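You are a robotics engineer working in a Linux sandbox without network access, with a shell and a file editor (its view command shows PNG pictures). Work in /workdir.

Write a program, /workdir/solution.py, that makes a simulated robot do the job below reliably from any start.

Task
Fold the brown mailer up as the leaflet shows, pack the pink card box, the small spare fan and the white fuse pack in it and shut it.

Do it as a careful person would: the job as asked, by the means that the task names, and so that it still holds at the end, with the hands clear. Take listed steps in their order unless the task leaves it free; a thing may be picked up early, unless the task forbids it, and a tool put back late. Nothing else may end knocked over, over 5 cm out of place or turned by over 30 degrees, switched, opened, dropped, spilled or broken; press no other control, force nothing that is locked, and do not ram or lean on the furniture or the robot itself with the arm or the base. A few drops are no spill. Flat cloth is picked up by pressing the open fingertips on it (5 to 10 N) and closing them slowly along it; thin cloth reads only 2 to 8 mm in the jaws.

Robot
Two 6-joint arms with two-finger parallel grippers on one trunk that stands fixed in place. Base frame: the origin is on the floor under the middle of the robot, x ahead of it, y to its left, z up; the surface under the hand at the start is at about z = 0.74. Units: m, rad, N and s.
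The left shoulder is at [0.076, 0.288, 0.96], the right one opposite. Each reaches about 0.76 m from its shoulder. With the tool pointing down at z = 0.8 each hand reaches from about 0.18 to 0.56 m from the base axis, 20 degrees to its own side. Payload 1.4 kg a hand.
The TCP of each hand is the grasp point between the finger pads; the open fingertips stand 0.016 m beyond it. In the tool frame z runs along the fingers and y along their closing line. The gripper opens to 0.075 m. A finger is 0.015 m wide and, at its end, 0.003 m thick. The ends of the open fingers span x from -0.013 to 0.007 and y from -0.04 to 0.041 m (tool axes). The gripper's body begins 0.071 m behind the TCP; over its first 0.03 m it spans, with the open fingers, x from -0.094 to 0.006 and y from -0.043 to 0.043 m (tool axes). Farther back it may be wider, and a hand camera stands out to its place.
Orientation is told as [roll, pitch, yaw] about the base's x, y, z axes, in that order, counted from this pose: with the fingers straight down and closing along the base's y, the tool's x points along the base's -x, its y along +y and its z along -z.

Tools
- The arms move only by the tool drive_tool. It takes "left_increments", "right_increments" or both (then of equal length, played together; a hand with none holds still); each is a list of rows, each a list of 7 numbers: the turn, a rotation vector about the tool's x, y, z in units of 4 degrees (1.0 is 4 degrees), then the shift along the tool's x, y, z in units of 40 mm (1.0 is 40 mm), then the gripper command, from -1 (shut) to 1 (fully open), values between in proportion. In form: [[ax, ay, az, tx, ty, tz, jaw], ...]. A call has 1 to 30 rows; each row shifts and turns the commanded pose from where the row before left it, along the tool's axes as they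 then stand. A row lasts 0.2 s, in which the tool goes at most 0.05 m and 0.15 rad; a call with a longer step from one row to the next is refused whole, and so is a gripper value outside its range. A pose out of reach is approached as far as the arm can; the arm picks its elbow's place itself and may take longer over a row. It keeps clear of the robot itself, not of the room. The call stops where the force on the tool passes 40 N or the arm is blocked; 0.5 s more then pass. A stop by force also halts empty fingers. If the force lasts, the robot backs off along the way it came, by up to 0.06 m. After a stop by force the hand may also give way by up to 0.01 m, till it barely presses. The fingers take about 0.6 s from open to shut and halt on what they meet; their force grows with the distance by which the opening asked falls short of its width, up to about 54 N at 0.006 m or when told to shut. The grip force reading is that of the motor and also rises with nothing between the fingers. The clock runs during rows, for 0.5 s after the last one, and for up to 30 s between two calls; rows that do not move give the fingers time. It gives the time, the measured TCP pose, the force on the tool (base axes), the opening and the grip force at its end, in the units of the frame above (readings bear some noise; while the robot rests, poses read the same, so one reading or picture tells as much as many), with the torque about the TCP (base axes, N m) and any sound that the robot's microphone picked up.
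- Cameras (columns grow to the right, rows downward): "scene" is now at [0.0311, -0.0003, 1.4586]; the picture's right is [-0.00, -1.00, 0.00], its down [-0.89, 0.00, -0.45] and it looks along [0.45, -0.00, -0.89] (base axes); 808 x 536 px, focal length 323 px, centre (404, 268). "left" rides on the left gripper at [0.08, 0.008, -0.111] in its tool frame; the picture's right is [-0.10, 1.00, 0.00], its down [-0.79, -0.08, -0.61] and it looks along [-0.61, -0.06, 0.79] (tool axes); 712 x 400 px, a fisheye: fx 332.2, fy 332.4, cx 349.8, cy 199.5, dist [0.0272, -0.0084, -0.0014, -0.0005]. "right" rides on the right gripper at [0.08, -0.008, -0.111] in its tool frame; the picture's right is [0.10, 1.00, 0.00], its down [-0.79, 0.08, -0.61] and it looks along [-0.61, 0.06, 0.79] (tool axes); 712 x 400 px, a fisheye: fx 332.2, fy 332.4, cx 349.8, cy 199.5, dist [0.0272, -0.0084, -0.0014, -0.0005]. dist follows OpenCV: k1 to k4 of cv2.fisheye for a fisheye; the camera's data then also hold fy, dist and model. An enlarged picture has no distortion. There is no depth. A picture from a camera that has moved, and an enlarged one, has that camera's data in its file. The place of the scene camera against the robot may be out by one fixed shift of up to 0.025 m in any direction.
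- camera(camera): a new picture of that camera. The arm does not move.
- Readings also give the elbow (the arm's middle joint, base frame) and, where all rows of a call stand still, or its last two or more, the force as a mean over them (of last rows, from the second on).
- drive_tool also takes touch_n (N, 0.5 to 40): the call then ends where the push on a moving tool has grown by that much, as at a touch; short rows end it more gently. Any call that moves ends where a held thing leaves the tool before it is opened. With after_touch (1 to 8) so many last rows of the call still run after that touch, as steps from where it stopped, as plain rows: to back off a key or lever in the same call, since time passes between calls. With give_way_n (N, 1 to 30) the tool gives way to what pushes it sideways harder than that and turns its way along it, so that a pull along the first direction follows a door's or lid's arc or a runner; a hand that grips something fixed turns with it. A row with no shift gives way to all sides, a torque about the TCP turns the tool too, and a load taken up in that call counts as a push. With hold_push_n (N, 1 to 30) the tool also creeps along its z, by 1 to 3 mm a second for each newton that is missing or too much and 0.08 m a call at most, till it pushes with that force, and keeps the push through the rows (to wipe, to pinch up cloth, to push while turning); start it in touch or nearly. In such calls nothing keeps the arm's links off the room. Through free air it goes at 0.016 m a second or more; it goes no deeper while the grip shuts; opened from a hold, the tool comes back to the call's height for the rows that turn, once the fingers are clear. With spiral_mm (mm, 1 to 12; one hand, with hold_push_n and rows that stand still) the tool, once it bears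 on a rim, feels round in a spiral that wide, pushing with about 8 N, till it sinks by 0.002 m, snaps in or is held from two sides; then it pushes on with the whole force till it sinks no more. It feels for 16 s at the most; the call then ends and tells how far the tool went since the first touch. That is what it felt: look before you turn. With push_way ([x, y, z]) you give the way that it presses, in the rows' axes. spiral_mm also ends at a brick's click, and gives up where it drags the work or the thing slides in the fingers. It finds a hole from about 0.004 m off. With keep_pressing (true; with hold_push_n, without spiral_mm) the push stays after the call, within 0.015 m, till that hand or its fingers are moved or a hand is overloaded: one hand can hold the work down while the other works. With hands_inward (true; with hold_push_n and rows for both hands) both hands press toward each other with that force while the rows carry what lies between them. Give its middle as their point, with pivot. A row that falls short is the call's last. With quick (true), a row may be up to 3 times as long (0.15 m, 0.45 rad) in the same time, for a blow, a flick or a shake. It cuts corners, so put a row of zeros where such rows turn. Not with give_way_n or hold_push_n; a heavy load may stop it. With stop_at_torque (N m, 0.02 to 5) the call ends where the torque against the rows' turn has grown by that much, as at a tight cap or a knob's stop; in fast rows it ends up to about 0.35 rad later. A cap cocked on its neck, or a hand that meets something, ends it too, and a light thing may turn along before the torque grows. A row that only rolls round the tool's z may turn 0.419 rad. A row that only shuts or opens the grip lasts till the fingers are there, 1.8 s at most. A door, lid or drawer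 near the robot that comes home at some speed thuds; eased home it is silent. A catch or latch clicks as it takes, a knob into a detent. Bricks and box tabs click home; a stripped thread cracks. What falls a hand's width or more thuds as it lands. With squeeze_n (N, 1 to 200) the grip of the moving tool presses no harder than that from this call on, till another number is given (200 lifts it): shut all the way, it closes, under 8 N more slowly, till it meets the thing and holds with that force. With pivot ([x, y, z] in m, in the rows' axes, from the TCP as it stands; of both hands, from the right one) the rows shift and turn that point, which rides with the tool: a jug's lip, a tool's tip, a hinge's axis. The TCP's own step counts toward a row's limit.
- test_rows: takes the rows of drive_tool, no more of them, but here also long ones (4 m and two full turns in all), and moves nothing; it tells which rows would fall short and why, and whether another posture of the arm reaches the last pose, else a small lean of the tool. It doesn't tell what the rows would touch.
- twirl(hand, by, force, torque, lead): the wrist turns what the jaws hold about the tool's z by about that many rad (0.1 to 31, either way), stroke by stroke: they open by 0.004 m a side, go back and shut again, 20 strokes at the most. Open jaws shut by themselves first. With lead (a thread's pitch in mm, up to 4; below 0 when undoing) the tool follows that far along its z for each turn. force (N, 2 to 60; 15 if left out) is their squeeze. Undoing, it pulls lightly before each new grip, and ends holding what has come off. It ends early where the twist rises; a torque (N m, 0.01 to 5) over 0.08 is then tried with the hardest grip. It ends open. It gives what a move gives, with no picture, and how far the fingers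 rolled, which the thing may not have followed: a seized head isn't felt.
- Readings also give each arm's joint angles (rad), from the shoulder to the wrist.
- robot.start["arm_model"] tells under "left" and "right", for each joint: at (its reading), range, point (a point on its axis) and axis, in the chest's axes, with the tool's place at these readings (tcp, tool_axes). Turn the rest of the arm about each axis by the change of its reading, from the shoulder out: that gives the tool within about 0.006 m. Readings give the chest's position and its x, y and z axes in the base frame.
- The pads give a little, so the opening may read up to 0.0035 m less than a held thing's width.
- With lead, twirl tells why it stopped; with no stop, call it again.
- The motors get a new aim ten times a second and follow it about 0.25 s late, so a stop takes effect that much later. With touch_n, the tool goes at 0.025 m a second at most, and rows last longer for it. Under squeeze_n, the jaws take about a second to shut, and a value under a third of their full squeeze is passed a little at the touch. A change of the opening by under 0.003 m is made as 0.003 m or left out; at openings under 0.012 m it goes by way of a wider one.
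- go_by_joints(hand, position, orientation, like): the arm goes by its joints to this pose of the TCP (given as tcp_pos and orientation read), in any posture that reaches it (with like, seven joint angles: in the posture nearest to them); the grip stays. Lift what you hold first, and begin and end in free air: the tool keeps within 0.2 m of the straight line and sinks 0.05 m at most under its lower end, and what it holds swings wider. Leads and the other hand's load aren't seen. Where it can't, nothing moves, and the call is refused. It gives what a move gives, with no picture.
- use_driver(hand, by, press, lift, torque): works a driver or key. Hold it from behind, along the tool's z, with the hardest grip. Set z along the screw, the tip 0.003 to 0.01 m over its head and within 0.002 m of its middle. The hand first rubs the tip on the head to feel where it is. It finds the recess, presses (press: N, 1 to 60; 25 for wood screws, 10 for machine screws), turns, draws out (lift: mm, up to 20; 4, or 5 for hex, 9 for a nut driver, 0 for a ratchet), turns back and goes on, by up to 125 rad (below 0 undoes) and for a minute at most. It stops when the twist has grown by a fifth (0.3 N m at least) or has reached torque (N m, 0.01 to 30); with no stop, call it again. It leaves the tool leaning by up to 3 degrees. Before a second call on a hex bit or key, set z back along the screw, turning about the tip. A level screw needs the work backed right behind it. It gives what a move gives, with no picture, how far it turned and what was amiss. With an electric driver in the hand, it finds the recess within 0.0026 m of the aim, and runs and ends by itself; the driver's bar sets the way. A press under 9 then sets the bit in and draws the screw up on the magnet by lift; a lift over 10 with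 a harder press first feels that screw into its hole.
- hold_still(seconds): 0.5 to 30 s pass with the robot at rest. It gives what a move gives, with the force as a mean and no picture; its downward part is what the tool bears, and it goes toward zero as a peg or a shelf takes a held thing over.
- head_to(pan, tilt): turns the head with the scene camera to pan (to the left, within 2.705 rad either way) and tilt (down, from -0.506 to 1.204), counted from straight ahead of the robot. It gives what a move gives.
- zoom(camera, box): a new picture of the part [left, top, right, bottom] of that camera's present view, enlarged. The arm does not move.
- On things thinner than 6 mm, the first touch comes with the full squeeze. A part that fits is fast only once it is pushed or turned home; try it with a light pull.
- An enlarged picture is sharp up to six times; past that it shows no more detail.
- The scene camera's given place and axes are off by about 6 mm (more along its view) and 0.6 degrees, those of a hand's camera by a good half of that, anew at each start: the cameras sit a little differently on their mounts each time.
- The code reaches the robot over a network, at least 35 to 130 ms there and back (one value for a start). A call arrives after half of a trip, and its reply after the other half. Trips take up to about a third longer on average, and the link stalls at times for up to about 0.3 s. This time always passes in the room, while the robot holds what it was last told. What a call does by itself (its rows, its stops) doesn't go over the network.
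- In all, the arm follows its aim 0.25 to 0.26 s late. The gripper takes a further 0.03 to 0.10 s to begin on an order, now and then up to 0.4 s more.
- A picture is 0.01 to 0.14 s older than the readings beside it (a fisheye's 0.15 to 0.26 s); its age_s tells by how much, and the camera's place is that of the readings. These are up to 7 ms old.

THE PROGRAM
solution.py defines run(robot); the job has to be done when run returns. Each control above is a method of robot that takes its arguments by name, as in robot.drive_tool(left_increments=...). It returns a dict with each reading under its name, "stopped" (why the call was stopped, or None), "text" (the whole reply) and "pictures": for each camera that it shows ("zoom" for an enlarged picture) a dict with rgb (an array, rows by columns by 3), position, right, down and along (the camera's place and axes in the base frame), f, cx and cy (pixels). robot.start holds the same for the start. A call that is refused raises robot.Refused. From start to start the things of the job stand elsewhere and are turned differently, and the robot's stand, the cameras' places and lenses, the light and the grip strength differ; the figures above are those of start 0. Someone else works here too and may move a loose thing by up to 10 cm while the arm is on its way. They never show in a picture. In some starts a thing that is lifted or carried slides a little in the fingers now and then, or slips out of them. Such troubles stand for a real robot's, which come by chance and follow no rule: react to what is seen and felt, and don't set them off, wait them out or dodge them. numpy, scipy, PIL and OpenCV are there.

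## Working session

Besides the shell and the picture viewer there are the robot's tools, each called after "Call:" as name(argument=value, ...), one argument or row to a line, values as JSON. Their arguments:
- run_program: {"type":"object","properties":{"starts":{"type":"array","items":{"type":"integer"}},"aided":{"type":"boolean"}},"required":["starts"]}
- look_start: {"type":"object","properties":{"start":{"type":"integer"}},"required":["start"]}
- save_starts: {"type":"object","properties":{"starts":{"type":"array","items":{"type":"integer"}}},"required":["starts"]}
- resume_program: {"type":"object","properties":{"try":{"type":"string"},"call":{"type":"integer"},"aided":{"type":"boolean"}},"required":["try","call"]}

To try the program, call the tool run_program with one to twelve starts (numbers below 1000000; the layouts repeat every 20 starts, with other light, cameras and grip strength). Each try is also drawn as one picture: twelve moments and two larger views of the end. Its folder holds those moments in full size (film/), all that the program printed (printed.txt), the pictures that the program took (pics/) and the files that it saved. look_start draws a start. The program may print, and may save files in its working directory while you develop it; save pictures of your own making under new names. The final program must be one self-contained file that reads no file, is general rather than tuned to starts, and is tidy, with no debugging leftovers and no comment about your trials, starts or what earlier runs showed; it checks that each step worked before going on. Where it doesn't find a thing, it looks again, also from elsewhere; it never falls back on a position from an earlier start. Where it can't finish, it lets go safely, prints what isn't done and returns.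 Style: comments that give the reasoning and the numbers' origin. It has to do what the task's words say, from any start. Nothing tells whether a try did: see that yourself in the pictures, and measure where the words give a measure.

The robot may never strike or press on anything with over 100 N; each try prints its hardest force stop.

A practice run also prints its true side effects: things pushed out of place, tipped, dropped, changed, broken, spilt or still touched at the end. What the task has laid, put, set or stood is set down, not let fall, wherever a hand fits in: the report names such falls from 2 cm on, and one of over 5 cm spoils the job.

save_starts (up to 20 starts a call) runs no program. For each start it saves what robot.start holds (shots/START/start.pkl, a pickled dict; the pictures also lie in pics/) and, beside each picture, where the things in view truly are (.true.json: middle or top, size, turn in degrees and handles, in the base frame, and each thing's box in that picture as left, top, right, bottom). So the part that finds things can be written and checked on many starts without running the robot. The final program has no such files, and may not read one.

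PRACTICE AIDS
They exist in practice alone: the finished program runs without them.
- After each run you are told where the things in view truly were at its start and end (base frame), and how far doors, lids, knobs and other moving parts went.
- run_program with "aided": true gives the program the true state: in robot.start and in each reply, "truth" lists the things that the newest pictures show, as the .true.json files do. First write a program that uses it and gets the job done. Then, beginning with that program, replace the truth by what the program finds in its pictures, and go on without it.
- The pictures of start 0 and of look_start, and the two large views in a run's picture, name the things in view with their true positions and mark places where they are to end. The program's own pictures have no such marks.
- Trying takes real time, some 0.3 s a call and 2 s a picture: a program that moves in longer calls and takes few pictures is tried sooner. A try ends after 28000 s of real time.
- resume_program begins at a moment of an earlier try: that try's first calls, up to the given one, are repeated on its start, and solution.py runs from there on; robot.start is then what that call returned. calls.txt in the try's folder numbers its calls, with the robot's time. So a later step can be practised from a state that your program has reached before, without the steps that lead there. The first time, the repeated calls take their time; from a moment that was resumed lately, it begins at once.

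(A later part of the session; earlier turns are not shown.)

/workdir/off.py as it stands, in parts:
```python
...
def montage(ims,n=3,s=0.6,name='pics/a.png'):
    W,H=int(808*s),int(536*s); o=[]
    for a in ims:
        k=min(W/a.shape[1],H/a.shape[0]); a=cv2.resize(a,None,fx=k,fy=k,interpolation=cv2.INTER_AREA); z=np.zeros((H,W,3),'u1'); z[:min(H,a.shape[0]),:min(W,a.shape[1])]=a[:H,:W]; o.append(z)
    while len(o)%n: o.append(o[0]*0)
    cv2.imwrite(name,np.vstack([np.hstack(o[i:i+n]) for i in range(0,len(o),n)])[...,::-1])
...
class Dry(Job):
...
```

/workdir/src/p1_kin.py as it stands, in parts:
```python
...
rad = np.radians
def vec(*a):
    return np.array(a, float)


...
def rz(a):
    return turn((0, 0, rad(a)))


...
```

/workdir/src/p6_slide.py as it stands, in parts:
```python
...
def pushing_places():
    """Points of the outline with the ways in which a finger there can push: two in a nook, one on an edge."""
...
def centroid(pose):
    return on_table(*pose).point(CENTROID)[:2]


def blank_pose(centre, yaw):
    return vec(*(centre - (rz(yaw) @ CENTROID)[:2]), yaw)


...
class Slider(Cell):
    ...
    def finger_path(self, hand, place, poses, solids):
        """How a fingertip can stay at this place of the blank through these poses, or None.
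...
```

```bash
cd /workdir; f(){ grep -v -e '   search' -e '   fit' runs/063_start$1/log.txt; }; echo ---5; f 5 | sed -n '/== 2/,$p' | grep -v -e seen -e ' lag \[' | cut -c1-150 | head -24; echo ---2; f 2 | sed -n '/== 2/,$p' | grep -v -e ' lag \[' -e sweep | cut -c1-170 | grep -v -e 'seen .* wrong[0-9]\{1,2\} ' | head -90
```

```text
---5
== 2 fold the front wall
303 slid 
   stroke [518.2   3.1  63. ] -> [434.2 -62.7   3. ] [ 73.  209.3] [-133.2  -53.3] [0.4, 1.82, 0.27, 4.29]
      end lags [-7.4 -1.   3.5] [-2.7 -1.3 -1.7] off by 37 3 8
347 slid x=536 y=-8 yaw=57
   stroke [522.4  -9.3  57.2] -> [402.9 -71.7  -2.8] [ 73.  209.3] [ -60 -115] [0.2, 2.12, 0.28, 4.87]
      end lags [-2.6 -2.9  3.7] [-1.3 -1.3 -1.8] off by 40 3 9
396 slid y=-17 yaw=54
   stroke [523.8 -17.7  53.5] -> [418.7 -56.5  -6.5] [133.2  53.3] [ -60 -115] [0.49, 1.81, 0.14, 3.79]
      end lags [-3.2  2.1  1.3] [-4.1 -0.  -1.4] off by 23 2 8
448 slid 
   stroke [522.8 -18.8  53.1] -> [418.2 -56.4  -6.9] [133.2  53.3] [ -60 -115] [0.49, 1.82, 0.14, 3.76]
      end lags [-3.8  1.2  1. ] [-1.7 -3.1 -1.8] off by 22 2 8
501 slid x=534 y=-20
   stroke [520.6 -20.9  52.6] -> [417.7 -56.4  -7.4] [133.2  53.3] [ -60 -115] [0.6, 2.04, 0.14, 3.7]
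      end lags [-1.1  0.5  0.5] [-3.  -2.4 -1.3] off by 41 3 8
554 slid x=531 y=-25 yaw=50
   stroke [517.6 -26.   49.5] -> [414.4 -55.8 -10.5] [133.2  53.3] [ -60 -115] [0.62, 2.22, 0.23, 4.47]
      end lags [-1.   0.2  0.7] [-2.   0.9  1. ] off by 31 3 8
606 slid x=513 y=-20 yaw=41
   stroke [499.6 -20.6  41.3] -> [406.2 -53.7 -18.7] [133.2  53.3] [ -60 -115] [0.69, 2.46, 0.17, 3.87]
      end lags [-0.4  0.4  0.8] [ 1.1 -1.   0.9] off by 30 3 8
657 slid x=498 y=-16 yaw=34
   stroke [484.8 -17.1  33.4] -> [398.5 -50.5 -26.6] [133.2  53.3] [  60 -115] [0.73, 2.77, 0.12, 5.95]
---2
== 2 fold the front wall
283 slid 
   stroke [ 488.9 -117.  -109.7] -> [473.5   0.  -87. ] [-133.2  -53.3] [101 119] [0.25, 6.11, 0.46, 3.47]
   seen #48 wrong115 n226 x=489(-6.9~0.1) y=-116(-2.6~0.1) yaw=-109(-0.7~0.0)
   seen #49 wrong120 n225 x=490(-6.8~0.1) y=-112(-3.1~0.1) yaw=-108(-0.8~0.0)
      end lags [ 1.3 -0.7  2.6] [-3.6  2.  -0.5] off by 37 3 7
   seen #50 wrong104 n311 x=490(-6.8~0.1) y=-112(-3.0~0.1) yaw=-108(-0.8~0.0)
331 slid y=-109 yaw=-107
   stroke [ 490.2 -112.  -107.8] -> [473.5  -0.  -87. ] [-133.2  -53.3] [101 119] [0.25, 6.09, 0.39, 3.36]
   seen #53 wrong111 n249 x=492(-7.2~0.1) y=-109(-3.4~0.1) yaw=-105(-0.4~0.0)
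      end lags [ 2.6 -2.2  2.8] [-2.6  1.3 -0.1] off by 37 3 7
   seen #54 wrong104 n324 x=492(-7.2~0.1) y=-109(-3.2~0.1) yaw=-105(-0.4~0.0)
380 slid x=499 y=-106 yaw=-105
   stroke [ 491.8 -109.2 -105.4] -> [473.5  -0.  -87. ] [-133.2  -53.3] [101 119] [0.25, 6.03, 0.23, 3.19]
      end lags [ 1.  -2.1  2.8] [-1.9 10.3  0.1] off by 31 3 7
428 slid y=-99 yaw=-103
   stroke [ 492.  -101.4 -103.7] -> [473.5  -0.  -87. ] [-133.2  -53.3] [101 119] [0.25, 6.09, 0.22, 3.29]
      end lags [ 2.8 -1.3  2.4] [-2.4 -4.3 -0.2] off by 37 3 6
478 slid x=495 y=-92
   stroke [ 488.7  -94.6 -103.4] -> [473.5  -0.  -87. ] [-133.2  -53.3] [101 119] [0.24, 6.06, 0.37, 3.56]
      end lags [ 2.3 -1.9  2.5] [-2.7  2.2 -0.7] off by 38 3 6
526 slid x=498 y=-89 yaw=-101
   stroke [ 491.3  -92.1 -101.4] -> [473.5  -0.  -87. ] [-133.2  -53.3] [101 119] [0.24, 6.03, 0.22, 3.41]
      end lags [ 2.9 -0.8  2.7] [-3.1 -0.4 -0.2] off by 34 3 6
575 slid y=-84
   stroke [ 491.5  -86.3 -100.1] -> [473.5  -0.  -87. ] [-133.2  -53.3] [101 119] [0.24, 6.01, 0.21, 3.52]
      end lags [ 2.  -1.   2.7] [-1.5 -2.9 -0.6] off by 30 3 6
624 slid y=-77 yaw=-98
   stroke [490.9 -79.4 -98.4] -> [473.5  -0.  -87. ] [-133.2  -53.3] [101 119] [0.24, 6.05, 0.2, 3.62]
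      end lags [ 1.6 -1.3  2.7] [-1.2 -1.6 -0.3] off by 33 3 5
674 slid x=496 y=-68
   stroke [489.9 -70.2 -96.9] -> [473.5  -0.  -87. ] [-133.2  -53.3] [101 119] [0.24, 6.01, 0.17, 3.53]
      end lags [ 0.3 -2.9  2.6] [-0.3 -2.   0.5] off by 32 3 5
725 slid y=-63 yaw=-94
   stroke [489.8 -65.6 -94.6] -> [473.5  -0.  -87. ] [-133.2  -53.3] [101 119] [0.24, 5.89, 0.17, 3.78]
      end lags [ 2.7 -2.3  2.4] [-0.1 -3.7  0.2] off by 32 3 5
775 slid y=-61
   stroke [489.3 -63.5 -93. ] -> [473.5  -0.  -87. ] [-133.2  -53.3] [101 119] [0.24, 5.76, 0.16, 3.92]
      end lags [ 1.8 -2.1  2.5] [ 0.3 -3.5  0.4] off by 31 3 5
826 slid y=-59 yaw=-92
   stroke [488.9 -61.7 -92.4] -> [473.5  -0.  -87. ] [-133.2  -53.3] [101 119] [0.24, 5.84, 0.16, 3.96]
      end lags [ 5.1 -2.2  2.6] [0.3 2.4 2.2] off by 22 2 4
875 slid 
   stroke [489.2 -62.5 -92.1] -> [473.5  -0.  -87. ] [-133.2  -53.3] [101 119] [0.24, 5.81, 0.16, 4.0]
   seen #96 wrong137 n236 x=490(-6.3~0.1) y=-62(-2.7~0.1) yaw=-92(-0.7~0.0)
      end lags [2.2 0.7 2.5] [-4.5 20.1  1.6] off by 43 3 4
927 slid 
   stroke [489.6 -61.7 -91.8] -> [473.5   0.  -87. ] [-133.2  -53.3] [101 119] [0.24, 5.8, 0.16, 4.06]
      end lags [ 2.9 -1.2  2.6] [-1.5  1.7 -0.5] off by 40 3 4
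958 TROUBLE the blank could not be slid to the edge of the table l[-175,-76,40] g0.0 F[0,0,2] r[68,115,38] g0.0 F[-1,2,1] y=-57 yaw=-90
['do:1932', 'fold_front:1387', 'slide_blank:1220']
== 2 fold the front wall
983 slid 
   stroke [488.5 -59.8 -90.7] -> [473.5   0.  -87. ] [-133.2  -53.3] [101 119] [0.24, 5.67, 0.16, 4.14]
      end lags [3.9 3.1 2.6] [ 0.3 -9.  -1.2] off by 39 3 4
1035 slid y=-55
   stroke [488.1 -57.6 -89.8] -> [473.5   0.  -87. ] [-133.2  -53.3] [101 119] [0.24, 5.58, 0.18, 4.49]
      end lags [ 2.1 -1.2  2.6] [-7.2  5.3 -0.3] off by 31 3 4
1085 slid x=491 y=-46 yaw=-88
   stroke [484.8 -48.1 -88.3] -> [473.5   0.  -87. ] [-133.2  -53.3] [101 119] [0.24, 5.32, 0.17, 4.59]
   seen #111 wrong103 n252 x=484(-6.3~0.1) y=-47(-2.4~0.1) yaw=-88(-0.2~0.0)
      end lags [3.6 1.1 2.5] [-9.6 10.7  1.1] off by 29 3 4
1134 slid y=-41
   stroke [483.9 -43.5 -86.9] -> [473.5  -0.  -87. ] [-133.2  -53.3] [101 119] [0.24, 5.25, 0.17, 4.86]
      end lags [4.  1.4 2.7] [-10.    8.8  -0.4] off by 38 3 3
1185 slid x=489 y=-34 yaw=-85
   stroke [482.1 -36.7 -85.6] -> [473.5  -0.  -87. ] [-133.2  -53.3] [101 119] [0.25, 4.93, 0.18, 5.17]
   seen #119 wrong159 n247 x=482(-6.8~0.1) y=-37(-2.6~0.1) yaw=-86(-0.6~0.0)
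      end lags [3.1 0.2 2.8] [-7.4 -7.7 -0.6] off by 31 3 3
1236 slid x=485 y=-27
1268 front 75 r[49,-83,39] g75.0 F[-1,8,-1] x=487 yaw=-83 front=55
1274 front top r[47,-20,31] g75.0 F[-1,6,-7] 
1310 front feL=-1 front=82 feR=-1
1324 pinched wall l[-53,-50,31] g2.2 F[2,2,0] front=90
MARK s3 1325.5
== 3 crease the back wall
1329 carried l[-55,-52,32] g2.2 F[1,5,-1] x=409 y=-11 yaw=-106
   held [ 404.   -13.9 -106. ]
1348 base up l[-55,7,118] g2.2 F[1,10,3] x=434 y=-17 z=45 tilt=58 front=42 outerR=2 back=58
MARK s4 1373.8
== 4 fold the back wall
1378 carried l[-54,-51,31] g2.1 F[-1,5,0] x=431 y=23 z=1 yaw=-131 tilt=0 front=90 back=26
   held [ 424.9   20.6 -131. ]
1394 pinched lid r[59,159,57] g2.1 F[-1,-2,-1] front=68
1438 held r[61,-19,89] g2.1 F[-6,0,-14] beL=-30 lid=-47 beR=-30
MARK s5 1460.4
== 5 fold the right side
1464 carried l[-54,-51,31] g2.1 F[2,5,-1] x=471 y=41 yaw=-100 front=90 beL=-15 back=81 lid=-18 beR=-15
   held [ 466.3   38.7 -100.1]
1486 back_earR top r[51,30,21] g0.0 F[-1,-1,-4] back=74 beR=148
```

```bash
cd /workdir; f(){ grep -v -e '   search' -e '   fit' runs/063_start$1/log.txt; }; for n in 12 15 17; do f $n | grep -e stroke -e 'end lags' | cut -c1-130; done; cat > d_.py <<'E'
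from off import *
import off
TIP=np.array([(6.5,3,16),(6.5,-3,16),(-6,-3,16),(-6,3,16)],float); UPP=np.array([(6.5,5.5,3),(6.5,-5.5,3),(-19,-5.5,3),(-19,5.5,3)],float)
PTS=np.vstack([np.linspace(a,b,60) for a,b in zip(np.vstack([TIP,TIP]),np.vstack([np.roll(TIP,1,0),UPP]))])
def over2(R,way):
    p=PTS@R.T; h=p[:,2]-p[:,2].min(); f=p@way
    return [round((f[h<b].max()-f[h<a].max())/(b-a),2) for a,b in ((0.5,1.5),(1.5,2.8))]
def ev(n,a,b,pl,pr):
    c=Dry(n); a,b=vec(*a),vec(*b); P=pushing_places(); get=lambda p:min(P,key=lambda q:np.linalg.norm(q[0]-p))
    shift,spin=centroid(b)-centroid(a),b[2]-a[2]; length=np.linalg.norm(shift)+200*rad(abs(spin))
    poses=[blank_pose(centroid(a)+shift*k,a[2]+spin*k) for k in np.linspace(0,1,int(length/45)+3)]
    for h,p in (('left',pl),('right',pr)):
        pl_=get(p); r=c.finger_path(h,pl_,poses,[])
        if r: print(n,h,round(r[4],2),round(r[5],2),'z',r[1][:,2].round(2).tolist(),[over2(r[1],rz(po[2])@(*w,0)) for po in (poses[0],poses[-1]) for w in pl_[1]],'push',[np.round((rz(poses[0][2])@(*w,0))[:2],1).tolist() for w in pl_[1]])
        else: print(n,h,None)
import re
for n,k in ((2,1),(5,3),(12,3),(15,5),(17,3)):
    L=[l for l in open(f'runs/063_start{n}/log.txt') if '   stroke' in l][:k]
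    for l in L: ev(n,*[np.array(g.split(),float) for g in re.findall(r'\[([^\]]*)\]',l)[:4]])
E
python3 d_.py | sed 's/np.float64//g; s/[()]//g'
```

```text
   stroke [ 495.3 -158.2   31. ] -> [411.4 -49.4 -29. ] [-73.  209.3] [133.2 -53.3] [0.46, 1.99, 0.76, 9.8]
      end lags [-4.2  6.5  0.3] [-4.1 -2.  -2. ] off by 30 3 10
   stroke [ 480.9 -160.4   27.1] -> [407.8 -47.2 -32.9] [-101  119] [133.2 -53.3] [0.36, 4.03, 0.59, 7.99]
      end lags [-2.9  1.7  0.1] [-0.   4.5  0.2] off by 17 10 10
   stroke [400.  -61.1 -30.2] -> [382.4 -12.2 -75.2] [-131.7  175. ] [133.2 -53.3] [0.73, 2.06, 0.29, 4.28]
      end lags [-6.4  0.9  3.3] [-0.8  1.5  0.1] off by 24 4 6
   stroke [368.8 -43.  -50.5] -> [380.5  -0.  -87. ] [-101  119] [133.2 -53.3] [0.66, 2.09, 0.23, 4.05]
      end lags [0.8 1.7 2.2] [-4.4  3.6  0.5] off by 12 6 6
   stroke [498.8 -26.5 105.1] -> [468.1  31.2 150.1] [133.2 -53.3] [-101  119] [0.18, 3.62, 0.41, 1.85]
      end lags [ 0.6 -1.   2.3] [-0.3 -0.7  1.6] off by 12 6 6
   stroke [475.6  23.3 148.6] -> [408.3  57.5 208.6] [ -60 -115] [-133.2   53.3] [0.11, 5.94, 0.73, 2.35]
      end lags [-0.8  0.8  2.9] [-1.9  0.1 -0.7] off by 39 3 8
   stroke [475.7  29.5 151.3] -> [415.7  28.1 211.3] [ -60 -115] [-133.2   53.3] [0.09, 5.82, 0.74, 2.21]
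      end lags [-1.2  1.   3. ] [-2.6  0.9 -1. ] off by 43 3 7
   stroke [476.4  35.5 154.7] -> [416.6  30.6 214.7] [ -60 -115] [-133.2   53.3] [0.07, 5.59, 0.75, 2.56]
      end lags [-0.4  1.9  3. ] [-2.2  0.9 -0.4] off by 42 3 7
   stroke [475.7  41.4 158.1] -> [413.4  50.8 218.1] [ -60 -115] [-133.2   53.3] [0.13, 4.31, 0.75, 3.07]
      end lags [-0.9  0.1  3.4] [-1.8  0.1 -0.9] off by 39 3 8
   stroke [476.3  46.4 160.4] -> [417.3  35.6 220.4] [ -60 -115] [-133.2   53.3] [0.12, 4.18, 0.76, 3.16]
      end lags [1.2 0.8 3. ] [-1.4  1.6 -0.8] off by 45 3 7
   stroke [476.1  51.4 162.7] -> [417.6  38.2 222.7] [ -60 -115] [-133.2   53.3] [0.14, 4.03, 0.76, 3.42]
      end lags [ 0.1 -0.5  2.8] [-0.8 -0.2 -1.1] off by 44 3 7
   stroke [476.   57.1 165.3] -> [417.3  27.6 225.3] [ -60 -115] [-133.2   53.3] [0.18, 3.74, 0.76, 3.69]
      end lags [-1.6  1.   3. ] [-3.5 -2.  -0.8] off by 23 2 7
   stroke [476.2  58.4 166.4] -> [412.9  36.6 226.4] [ -60 -115] [-133.2   53.3] [0.18, 3.72, 0.76, 4.01]
      end lags [-4.3  0.8  3.3] [-2.3 -0.8 -0.8] off by 23 2 7
   stroke [475.8  59.7 167.3] -> [398.2  82.3 212.3] [ -60 -115] [-133.2   53.3] [0.13, 3.78, 0.73, 4.85]
      end lags [-0.9 -0.8  2.5] [ 0.4 -2.2 -0.8] off by 41 3 7
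   stroke [474.   60.8 168.4] -> [442.9  58.9 198.4] [ -60 -115] [-133.2   53.3] [0.09, 4.97, 0.71, 3.85]
      end lags [-0.  -0.6  3. ] [-1.1  0.4 -0.6] off by 34 3 5
   stroke [473.9  63.8 170. ] -> [416.1  19.3 230. ] [ -60 -115] [-133.2   53.3] [-0.02, 4.08, 0.76, 4.18]
      end lags [-2.1 -0.8  3. ] [-1.3 -0.1 -0.6] off by 37 3 8
   stroke [472.   67.  173.1] -> [420.2  24.1 233.1] [ -60 -115] [-133.2   53.3] [-0.02, 3.89, 0.76, 4.36]
      end lags [-2.4  0.1  2.6] [-1.2  0.1 -0.5] off by 38 3 8
   stroke [470.6  70.  175.5] -> [376.8 -43.3 235.5] [-133.2  -53.3] [ 73.  209.3] [0.49, 5.7, 0.64, 2.37]
      end lags [-0.1  0.4  0. ] [-0.7  1.5  1.9] off by 28 4 9
   stroke [ 446.3   55.1 -167.8] -> [ 417.7   18.8 -107.8] [-133.2  -53.3] [101 119] [0.27, 4.81, 0.73, 1.85]
      end lags [-0.4  4.4 -0.1] [-0.4  4.6 -0.9] off by 25 3 8
   stroke [ 442.3   46.  -160.8] -> [ 403.1    0.5 -100.8] [-133.2  -53.3] [101 119] [0.21, 4.2, 0.71, 1.82]
      end lags [-2.1  0.7 -0.7] [ 1.4 -0.3 -0.7] off by 39 4 7
   stroke [ 426.    38.7 -146.9] -> [ 400.1    0.8 -101.9] [-133.2  -53.3] [101 119] [0.27, 4.59, 0.63, 1.81]
      end lags [2.9 0.4 2.1] [-0.9 -1.6 -0.4] off by 24 5 6
   stroke [ 386.5    6.2 -118.2] -> [417.5  -7.1 -88.2] [-133.2  -53.3] [133.2  53.3] [0.19, 3.78, 0.15, 2.47]
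      end lags [ 0.2 -0.2  2. ] [ 1.8 -0.4  1.3] off by 7 6 6
   stroke [ 472.    -0.1 -179.9] -> [ 402.9    7.8 -119.9] [-133.2  -53.3] [133.2  53.3] [0.56, 7.4, 0.55, 1.81]
      end lags [-0.7  3.1 -0.9] [1.6 0.4 1.8] off by 35 3 8
   stroke [ 465.2    2.8 -176.2] -> [ 389.6   29.6 -116.2] [-133.2  -53.3] [133.2  53.3] [0.52, 6.77, 0.79, 2.04]
      end lags [ 0.4 -1.3  2. ] [-1.2 -1.1  1.7] off by 5 9 9
   stroke [ 391.2   27.5 -117.7] -> [383.5   0.  -87. ] [-133.2  -53.3] [133.2  53.3] [0.19, 4.45, 0.35, 3.54]
      end lags [6.6 4.8 2.2] [ 1.6  0.2 -1.1] off by 23 5 5
   stroke [363.3  -6.9 -90.4] -> [383.5  -0.  -87. ] [-101  119] [101 119] [0.13, 3.88, 0.35, 2.32]
      end lags [5.7 5.5 2.6] [-5.7  0.6  1.6] off by 11 3 3
['do:1932', 'fold_front:1387', 'slide_blank:1219', 'stroke:1202', 'move:778']
2 left None
2 right 0.39 3.2 z [0.35, 0.28, -0.89] [[3.87, 3.82], [2.24, 1.79], [2.79, 2.76], [2.39, 2.36]] push [[-0.6, 0.8], [0.9, 0.4]]
5 left 0.24 2.29 z [-0.23, -0.14, -0.96] [[2.86, 2.01], [5.02, 3.78], [5.19, 3.55], [3.67, 1.34]] push [[0.7, -0.7], [-0.5, -0.9]]
5 right None
5 left 0.2 2.12 z [-0.23, -0.14, -0.96] [[3.26, 2.27], [4.87, 3.83], [5.14, 3.67], [3.6, 0.85]] push [[0.6, -0.8], [-0.5, -0.8]]
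5 right 0.28 4.87 z [0.2, 0.06, -0.98] [[0.29, 0.27], [1.23, 0.0]] push [[-0.8, 0.5]]
5 left 0.49 1.82 z [0.28, -0.35, -0.89] [[1.12, 0.93], [4.03, 1.73], [0.52, 0.47], [1.86, 1.56]] push [[-0.6, -0.8], [0.8, -0.6]]
5 right 0.26 4.82 z [0.2, 0.06, -0.98] [[0.27, 0.25], [1.53, 0.0]] push [[-0.8, 0.6]]
12 left 0.46 1.99 z [0.59, -0.16, -0.79] [[1.27, 1.28], [6.72, 0.69], [0.4, 0.41], [1.3, 1.31]] push [[0.8, -0.7], [0.9, 0.5]]
12 right 0.76 9.8 z [0.57, 0.15, -0.81] [[0.82, 0.73], [0.46, 0.41], [0.74, 0.66], [0.95, 0.91]] push [[-0.9, -0.5], [-0.5, 0.9]]
12 left 0.36 4.03 z [0.55, -0.28, -0.79] [[1.33, 1.28], [2.86, 0.35], [0.97, 0.94], [2.69, 0.69]] push [[0.9, -0.5], [0.3, 1.0]]
12 right 0.59 7.99 z [0.44, -0.1, -0.89] [[0.56, 0.6], [1.62, 0.45], [0.48, 0.51], [3.4, 0.05]] push [[-0.9, -0.5], [-0.5, 0.9]]
12 left 0.37 1.88 z [-0.16, 0.06, -0.98] [[0.39, 0.36], [0.21, 0.19]] push [[0.9, -0.5]]
12 right 0.29 4.28 z [0.2, 0.06, -0.98] [[0.31, 0.28], [3.17, 0.0], [0.0, 0.0], [4.03, 0.0]] push [[-0.9, 0.5], [0.5, 0.9]]
15 left 0.18 3.62 z [0.0, 0.0, -1.0] [[0.09, 0.1], [0.14, 0.17], [0.16, 0.19], [0.04, 0.05]] push [[0.3, -1.0], [-1.0, -0.3]]
15 right 0.24 2.31 z [-0.23, 0.14, -0.96] [[2.85, 2.01], [3.58, 3.41], [5.11, 3.46], [3.4, 0.12]] push [[0.7, 0.7], [-0.9, 0.5]]
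15 left 0.11 5.94 z [0.2, -0.07, -0.98] [[0.12, 0.11], [3.11, 0.0]] push [[-0.5, -0.9]]
15 right 0.73 2.36 z [0.52, 0.28, -0.81] [[0.61, 0.55], [1.18, 1.14], [0.78, 0.7], [0.26, 0.23]] push [[-0.9, 0.5], [0.5, 0.9]]
15 left 0.09 5.82 z [0.2, -0.07, -0.98] [[0.09, 0.08], [3.33, 0.0]] push [[-0.5, -0.9]]
15 right 0.74 2.21 z [0.52, 0.27, -0.81] [[0.64, 0.58], [1.14, 1.1], [0.79, 0.71], [0.3, 0.27]] push [[-0.9, 0.5], [0.5, 0.9]]
15 left 0.07 5.59 z [0.2, -0.07, -0.98] [[0.07, 0.06], [3.48, 0.0]] push [[-0.4, -0.9]]
15 right 0.75 2.56 z [0.52, 0.28, -0.81] [[0.66, 0.6], [1.11, 1.06], [0.8, 0.72], [0.34, 0.3]] push [[-0.9, 0.4], [0.4, 0.9]]
15 left 0.13 4.31 z [0.2, -0.06, -0.98] [[1.76, 0.13], [3.21, 0.5]] push [[-0.4, -0.9]]
15 right 0.75 3.07 z [0.51, 0.3, -0.81] [[0.68, 0.61], [1.08, 1.04], [0.8, 0.72], [0.36, 0.32]] push [[-0.9, 0.4], [0.4, 0.9]]
17 left 0.55 7.47 z [0.29, -0.34, -0.89] [[0.52, 0.56], [2.26, 2.17], [1.69, 1.62], [2.79, 1.53]] push [[-1.0, -0.0], [0.0, -1.0]]
17 right 0.55 1.8 z [0.36, 0.5, -0.79] [[1.25, 1.3], [3.61, 3.44], [1.74, 1.7], [4.2, 3.97]] push [[1.0, 0.0], [-0.0, 1.0]]
17 left 0.42 6.04 z [0.3, -0.33, -0.89] [[0.45, 0.41], [1.96, 1.64], [1.3, 1.09], [4.78, 1.61]] push [[-1.0, -0.1], [0.1, -1.0]]
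17 right 0.79 2.04 z [-0.14, -0.1, -0.98] [[0.85, 0.78], [0.19, 0.18], [0.34, 0.32], [1.72, 0.02]] push [[1.0, 0.1], [-0.1, 1.0]]
17 left 0.19 4.45 z [0.37, -0.17, -0.91] [[0.06, 0.06], [2.2, 2.26], [0.82, 0.84], [2.08, 1.56]] push [[-0.5, -0.9], [0.9, -0.5]]
17 right 0.35 3.54 z [-0.24, 0.11, -0.96] [[0.32, 0.37], [3.67, 3.61], [1.74, 1.71], [3.23, 3.18]] push [[0.5, 0.9], [-0.9, 0.5]]
```

```bash
cd /workdir; f(){ grep -v -e '   search' -e '   fit' runs/063_start$1/log.txt; }; f 2 | grep -e stroke -e ' r lag' | head -8 | cut -c1-100;  f 5 | grep -e stroke -e ' r lag' | head -8| cut -c1-100; f 15 | grep -e stroke -e ' r lag' | sed -n 8,15p| cut -c1-100; grep CAL runs/063_start*/log.txt | awk 'NR%2==0'; ls runs/063_start5/pics | sed -n 95,112p | tr '\n' ' '; f 5 | sed -n '/== 2/,$p' | grep seen | head -5
```

```text
   stroke [ 488.9 -117.  -109.7] -> [473.5   0.  -87. ] [-133.2  -53.3] [101 119] [0.25, 6.11, 0.46,
      r lag [ 5.3 -2.   3. ] along -0.6 off [0. 0. 0.] N 1.4
      r lag [3.2 1.7 2.6] along 2.2 off [ 3.7 -1.4  0. ] N 1.4
      r lag [-3.8 -1.3  0.8] along -2.1 off [ 5.9 -0.2  0. ] N 1.4
   stroke [ 490.2 -112.  -107.8] -> [473.5  -0.  -87. ] [-133.2  -53.3] [101 119] [0.25, 6.09, 0.39,
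      r lag [ 4.8 -1.6  2.2] along -0.4 off [0. 0. 0.] N 1.4
      r lag [3.3 2.6 1.9] along 2.9 off [ 3.4 -1.1  0. ] N 1.5
      r lag [-1.6 -0.5  2. ] along -0.8 off [5.7 0.7 0. ] N 1.5
   stroke [518.2   3.1  63. ] -> [434.2 -62.7   3. ] [ 73.  209.3] [-133.2  -53.3] [0.4, 1.82, 0.27,
      r lag [5.5 0.2 3.4] along -1.3 off [0. 0. 0.] N 1.2
      r lag [ 1.3 -1.   2. ] along -1.2 off [3.9 0.2 0. ] N 0.6
      r lag [-6.  -3.  -1.5] along 6.4 off [ 4.8 -0.5  0. ] N 0.6
   stroke [522.4  -9.3  57.2] -> [402.9 -71.7  -2.8] [ 73.  209.3] [ -60 -115] [0.2, 2.12, 0.28, 4.8
      r lag [ 4.5 -3.6  0.9] along -4.8 off [0. 0. 0.] N 0.7
      r lag [-0.1 -0.7 -0. ] along -0.3 off [ 3.2 -2.5  0. ] N 0.5
      r lag [-4.1 -1.1 -1.4] along 3.9 off [ 3.1 -3.   0. ] N 0.6
   stroke [475.6  23.3 148.6] -> [408.3  57.5 208.6] [ -60 -115] [-133.2   53.3] [0.11, 5.94, 0.73, 
      r lag [ 6.2 -3.2  2.2] along -4.0 off [0. 0. 0.] N 0.9
      r lag [2.7 3.5 2. ] along 2.4 off [ 4.3 -2.2  0. ] N 2.0
      r lag [-3.6 -5.4 -0.8] along -6.1 off [6.3 0.2 0. ] N 1.7
   stroke [475.7  29.5 151.3] -> [415.7  28.1 211.3] [ -60 -115] [-133.2   53.3] [0.09, 5.82, 0.74, 
      r lag [ 6.1 -4.2  1.7] along -5.0 off [0. 0. 0.] N 0.9
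      r lag [2.5 0.1 2. ] along -0.6 off [ 4.3 -2.9  0. ] N 2.0
      r lag [-4.2 -2.1 -1.1] along -3.5 off [ 6.1 -2.9  0. ] N 1.6
runs/063_start0/log.txt:CAL cost 49 28 worst rms [0.9 0.9 1.1 1.4] blank err [0.8, 1.6, 0.5]
runs/063_start12/log.txt:CAL cost 40 28 worst rms [0.8 0.9 0.9 1. ] blank err [0.3, -2.2, 0.0]
runs/063_start15/log.txt:CAL cost 39 28 worst rms [0.8 0.8 0.8 0.9] blank err [-4.1, -3.5, 0.1]
runs/063_start17/log.txt:CAL cost 52 28 worst rms [0.9 0.9 1.  1.3] blank err [5.0, -0.1, 0.1]
runs/063_start2/log.txt:CAL cost 41 27 worst rms [0.8 0.9 1.  1.1] blank err [-7.1, -3.0, -0.7]
runs/063_start5/log.txt:CAL cost 75 28 worst rms [1.1 1.1 1.3 2.7] blank err [-12.9, -0.8, 0.0]
150_left.json 150_left.png 161_zoom.json 161_zoom.png 166_zoom.json 166_zoom.png 170_zoom.json 170_zoom.png 172_zoom.json 172_zoom.png 179_zoom.json 179_zoom.png 185_zoom.json 185_zoom.png 189_zoom.json 189_zoom.png 192_zoom.json 192_zoom.png    seen #46 wrong59 n330 x=518(-12.8~0.1) y=3(-0.9~0.1) yaw=63(-0.0~0.0)
   seen #47 wrong73 n317 x=518(-12.8~0.1) y=3(-0.9~0.1) yaw=63(+0.0~0.0)
   seen #48 wrong84 n309 x=519(-13.4~0.1) y=-2(-0.7~0.1) yaw=61(-0.1~0.0)
   seen #49 wrong86 n308 x=522(-12.9~0.1) y=-9(-1.0~0.1) yaw=57(+0.3~0.0)
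   seen #50 wrong58 n337 x=522(-13.6~0.1) y=-9(-1.3~0.1) yaw=57(+0.2~0.0)
```

```bash
cd /workdir; ls runs/063_start15/pics | grep zoom.png | sed -n 18,32p | tr '\n' ' '; python3 - <<'E'
from off import *
d='runs/063_start5/pics/'
montage([cv2.imread(d+f'{k}_zoom.png')[...,::-1] for k in (166,170,172,179)],2,0.9)
E
```

```text
201_zoom.png 203_zoom.png 210_zoom.png 216_zoom.png 220_zoom.png 222_zoom.png 229_zoom.png 235_zoom.png 239_zoom.png 241_zoom.png 248_zoom.png 254_zoom.png 258_zoom.png 260_zoom.png 267_zoom.png 
```

View /workdir/pics/a.png

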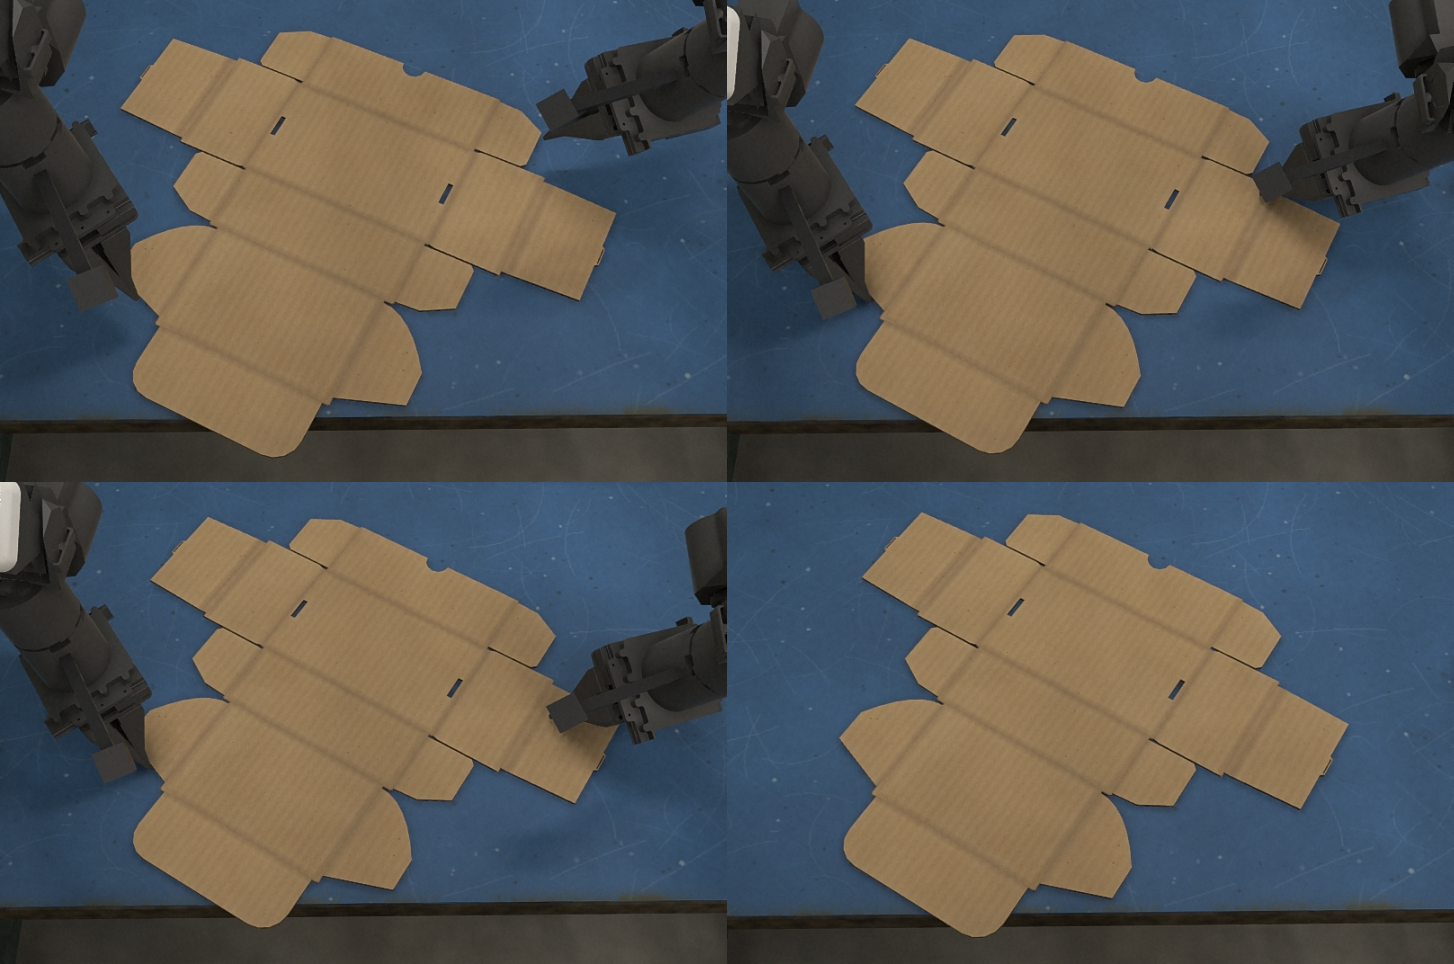

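```bash
cd /workdir; f(){ grep -v -e '   search' -e '   fit' runs/063_start$1/log.txt; }; for n in 2 15 12; do echo --- $n; f $n | sed -n '/== 5/,$p' | grep -v -e sweep -e MARK -e held -e 'seen' | cut -c1-150 | head -36; done
```

```text
--- 2
== 5 fold the right side
1464 carried l[-54,-51,31] g2.1 F[2,5,-1] x=471 y=41 yaw=-100 front=90 beL=-15 back=81 lid=-18 beR=-15
1486 back_earR top r[51,30,21] g0.0 F[-1,-1,-4] back=74 beR=148
1524 front_earR top r[55,-40,23] g0.0 F[-3,3,-2] front=88 feR=162 beR=86
1579 flap x=474 y=39 feR=95 outerR=67 beL=-12
1595 nudged r[117,53,112] g0.0 F[1,-8,2] z=5 tilt=6 front=93 outerR=35 back=92 wingR=6
1603 side up z=1 tilt=0 front=87 innerR=3 outerR=90 topR=4 back=86 beR=90 wingR=1
1607 roll 90 innerR=10 topR=88
1611 roll 160 feR=93 innerR=61 topR=98
1615 squeeze 14 r[77,1,16] g25.5 F[5,-4,-1] feR=89 innerR=67 topR=95
1617 squeeze 20 r[80,1,16] g18.4 F[4,-3,-1] innerR=94 topR=76
1619 squeeze 28 r[85,0,15] g8.7 F[1,-1,0] innerR=111 topR=69
1621 drag 14 r[85,-2,12] g8.7 F[1,0,-19] 
1622 drag 18 r[86,-3,11] g8.7 F[-2,2,-22] 
1624 drag 22 r[87,-4,8] g8.7 F[-1,3,-25] innerR=109 topR=71
1625 drag 25 r[89,-7,3] g8.9 F[-1,1,-27] innerR=107 topR=73
1652 nudged r[115,54,112] g0.0 F[0,-6,2] z=4 tilt=4 front=91 innerR=100 topR=79 back=91 wingR=8
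   TIGHT hands,stand,leaflet [ -7. 168. 276.]
   TIGHT hands,stand,leaflet [-11. 163. 276.]
1660 over top r[93,-9,93] g0.0 F[-9,7,-8] z=1 tilt=0 front=88 wingR=0
   TIGHT hands,stand,leaflet [-22. 162. 276.]
   NOTE right hand out of reach, approached as far as the arm can: row 1 (row 1: the arm would meet the other arm; short by 0.011 m and 0.052 rad)
1661 TROUBLE it found no way there; nothing moved l[-55,-54,29] g2.1 F[-1,0,-12] r[93,-9,93] g0.0 F[-7,6,-8] 
['do:1932', '<lambda>:1904', 'fold_side:1632', 'press_wall:1609', 'move:786', 'call:1966', 'call:67', '_answer:53']
   TIGHT hands,stand,leaflet [-22. 168. 276.]
   NOTE right hand out of reach, approached as far as the arm can: row 2 (row 2: the arm would meet the other arm; short by 0.011 m and 0.017 rad)
--- 15
== 5 fold the right side
1543 carried l[-54,-51,29] g2.1 F[0,4,0] x=467 y=41 yaw=-100 tilt=2 beR=-20 lid=-20 back=82 beL=-18 front=88
1565 back_earR top r[58,36,27] g0.0 F[-1,0,-3] tilt=0 beR=143 back=71
1603 front_earR top r[55,-37,27] g0.0 F[-1,-1,1] beR=83 feR=158
1658 flap x=465 outerR=67 beL=-16 feR=93
1674 nudged r[121,57,114] g0.0 F[-1,-7,1] z=5 tilt=5 wingR=8 back=90 outerR=31 front=93
1682 side up z=1 tilt=0 wingR=0 beR=89 back=86 outerR=88 topR=4 innerR=4 front=88
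1686 roll 90 back=84 outerR=90 topR=80 innerR=10
1690 roll 160 topR=96 innerR=62
1694 squeeze 14 r[79,1,17] g23.6 F[2,-1,0] topR=92 innerR=71 feR=89
1696 squeeze 20 r[80,1,17] g21.5 F[2,-2,0] topR=84 innerR=81
1699 squeeze 28 r[85,1,17] g8.7 F[0,0,0] topR=70 innerR=110
1700 drag 14 r[85,-2,14] g8.7 F[0,0,-18] 
1702 drag 18 r[87,-2,13] g8.7 F[-1,1,-21] 
1703 drag 22 r[88,-5,11] g8.7 F[0,0,-23] 
1704 drag 25 r[90,-7,6] g8.7 F[-2,2,-26] topR=72 innerR=108
1732 nudged r[119,57,113] g0.0 F[1,-7,2] z=4 tilt=4 wingR=8 back=91 topR=78 innerR=101 front=91
   TIGHT hands,stand,leaflet [ -8. 163. 190.]
   TIGHT hands,stand,leaflet [-12. 163. 330.]
1739 over top r[88,-7,92] g0.0 F[-5,6,-7] z=1 tilt=0 wingR=0 front=88
   TIGHT hands,stand,leaflet [-19. 160. 330.]
   NOTE right hand out of reach, approached as far as the arm can: row 2 (row 2: the arm would meet the other arm; short by 0.009 m and 0.035 rad)
1741 TROUBLE an arm came too near the robot itself l[-54,-55,24] g2.1 F[0,0,-13] r[88,-7,92] g0.0 F[-2,1,0] 
['do:1932', '<lambda>:1904', 'fold_side:1632', 'press_wall:1609', 'move:789']
   TIGHT hands,stand,leaflet [ -2. 163. 330.]
   TIGHT hands,stand,leaflet [  0. 163. 330.]
== 5 fold the right side
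1778 pinched wall l[-52,-52,27] g2.1 F[0,0,-1] front=90
1781 carried l[-55,-52,30] g2.1 F[0,5,-1] x=469 tilt=2 front=88
1798 nudged r[121,62,112] g0.0 F[1,-5,1] x=471 z=3 wingR=7 front=90
   TIGHT hands,stand,leaflet [-10. 168. 183.]
   TIGHT hands,stand,leaflet [-13. 163. 325.]
1806 over top r[89,-5,94] g0.0 F[-7,7,-8] z=1 tilt=0 wingR=1 front=88
   TIGHT hands,stand,leaflet [-22. 161. 325.]
   NOTE right hand out of reach, approached as far as the arm can: row 2 (row 2: the arm would meet the other arm; short by 0.01 m and 0.035 rad)
1808 TROUBLE an arm came too near the robot itself l[-53,-55,25] g2.2 F[2,-2,-14] r[90,-7,94] g0.0 F[-1,0,0] 
--- 12
== 5 fold the right side
734 carried l[-58,-51,30] g2.3 F[0,3,-1] x=461 y=41 z=2 yaw=-100 lid=-19 beL=-20 back=83 beR=-23 front=89
756 back_earR top r[56,33,27] g0.0 F[-2,1,0] back=72 beR=145
793 front_earR top r[57,-38,27] g0.0 F[-2,2,0] beR=85 feR=155
847 flap y=44 beL=-18 feR=91 outerR=66
862 nudged r[122,56,117] g0.0 F[0,-6,1] x=459 z=5 tilt=5 back=91 wingR=7 front=93 outerR=32
870 side up z=1 tilt=0 back=87 wingR=0 beR=89 front=88 outerR=88 topR=5 innerR=4
875 roll 90 outerR=90 topR=79 innerR=10
878 roll 160 topR=99 innerR=57
886 squeeze 14 r[86,-2,8] g9.0 F[1,0,2] topR=69 innerR=111
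888 drag 14 r[87,-7,4] g9.0 F[0,1,-13] feR=90 topR=72 innerR=108
889 drag 18 r[87,-7,2] g9.2 F[0,1,-17] topR=77 innerR=104
   NOTE heard: click
890 drag 22 r[89,-9,0] g9.2 F[1,0,-21] topR=82 innerR=99
== 6 fold the left side
919 pinched wall r[87,-1,31] g8.7 F[-3,3,-2] back=88
935 carried r[85,0,31] g8.5 F[1,0,-5] y=-59 yaw=-80
956 back_earL top l[65,76,64] g0.0 F[-10,2,-3] x=471 y=-67 yaw=-87 beL=-20 innerR=97
975 TROUBLE an ear does not stay folded l[-482,-206,200] g0.0 F[2,-2,-1] r[84,-4,29] g8.7 F[-1,0,-14] x=468 yaw=-85
['do:1932', '<lambda>:1905', 'fold_side:1623', 'fold_ear:1508']
== 6 fold the left side
998 pinched wall r[84,1,31] g8.7 F[0,4,-1] x=466 y=-65 yaw=-83
999 carried r[85,0,31] g8.7 F[-1,1,-2] x=457 y=-61 yaw=-81
1021 back_earL top l[66,76,61] g0.0 F[-11,1,-4] x=471 y=-69 yaw=-87 topR=84
1039 TROUBLE an ear does not stay folded l[-479,-219,199] g0.0 F[0,-1,0] r[84,-2,29] g8.7 F[-2,0,-13] 
['do:1932', '<lambda>:1905', 'fold_side:1623', 'fold_ear:1508']
== 6 fold the left side
1062 pinched wall r[84,0,29] g8.5 F[0,3,0] x=466 y=-63 yaw=-83
1064 carried r[85,0,29] g8.5 F[0,2,-2] x=458 y=-60 yaw=-81
1085 back_earL top l[66,75,61] g0.0 F[-12,4,-4] x=471 y=-71 yaw=-87
1103 TROUBLE an ear does not stay folded l[-479,-220,197] g0.0 F[2,-3,0] r[84,-3,26] g8.7 F[-3,-1,-12] 
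['do:1932', '<lambda>:1905', 'fold_side:1623', 'fold_ear:1508']
```

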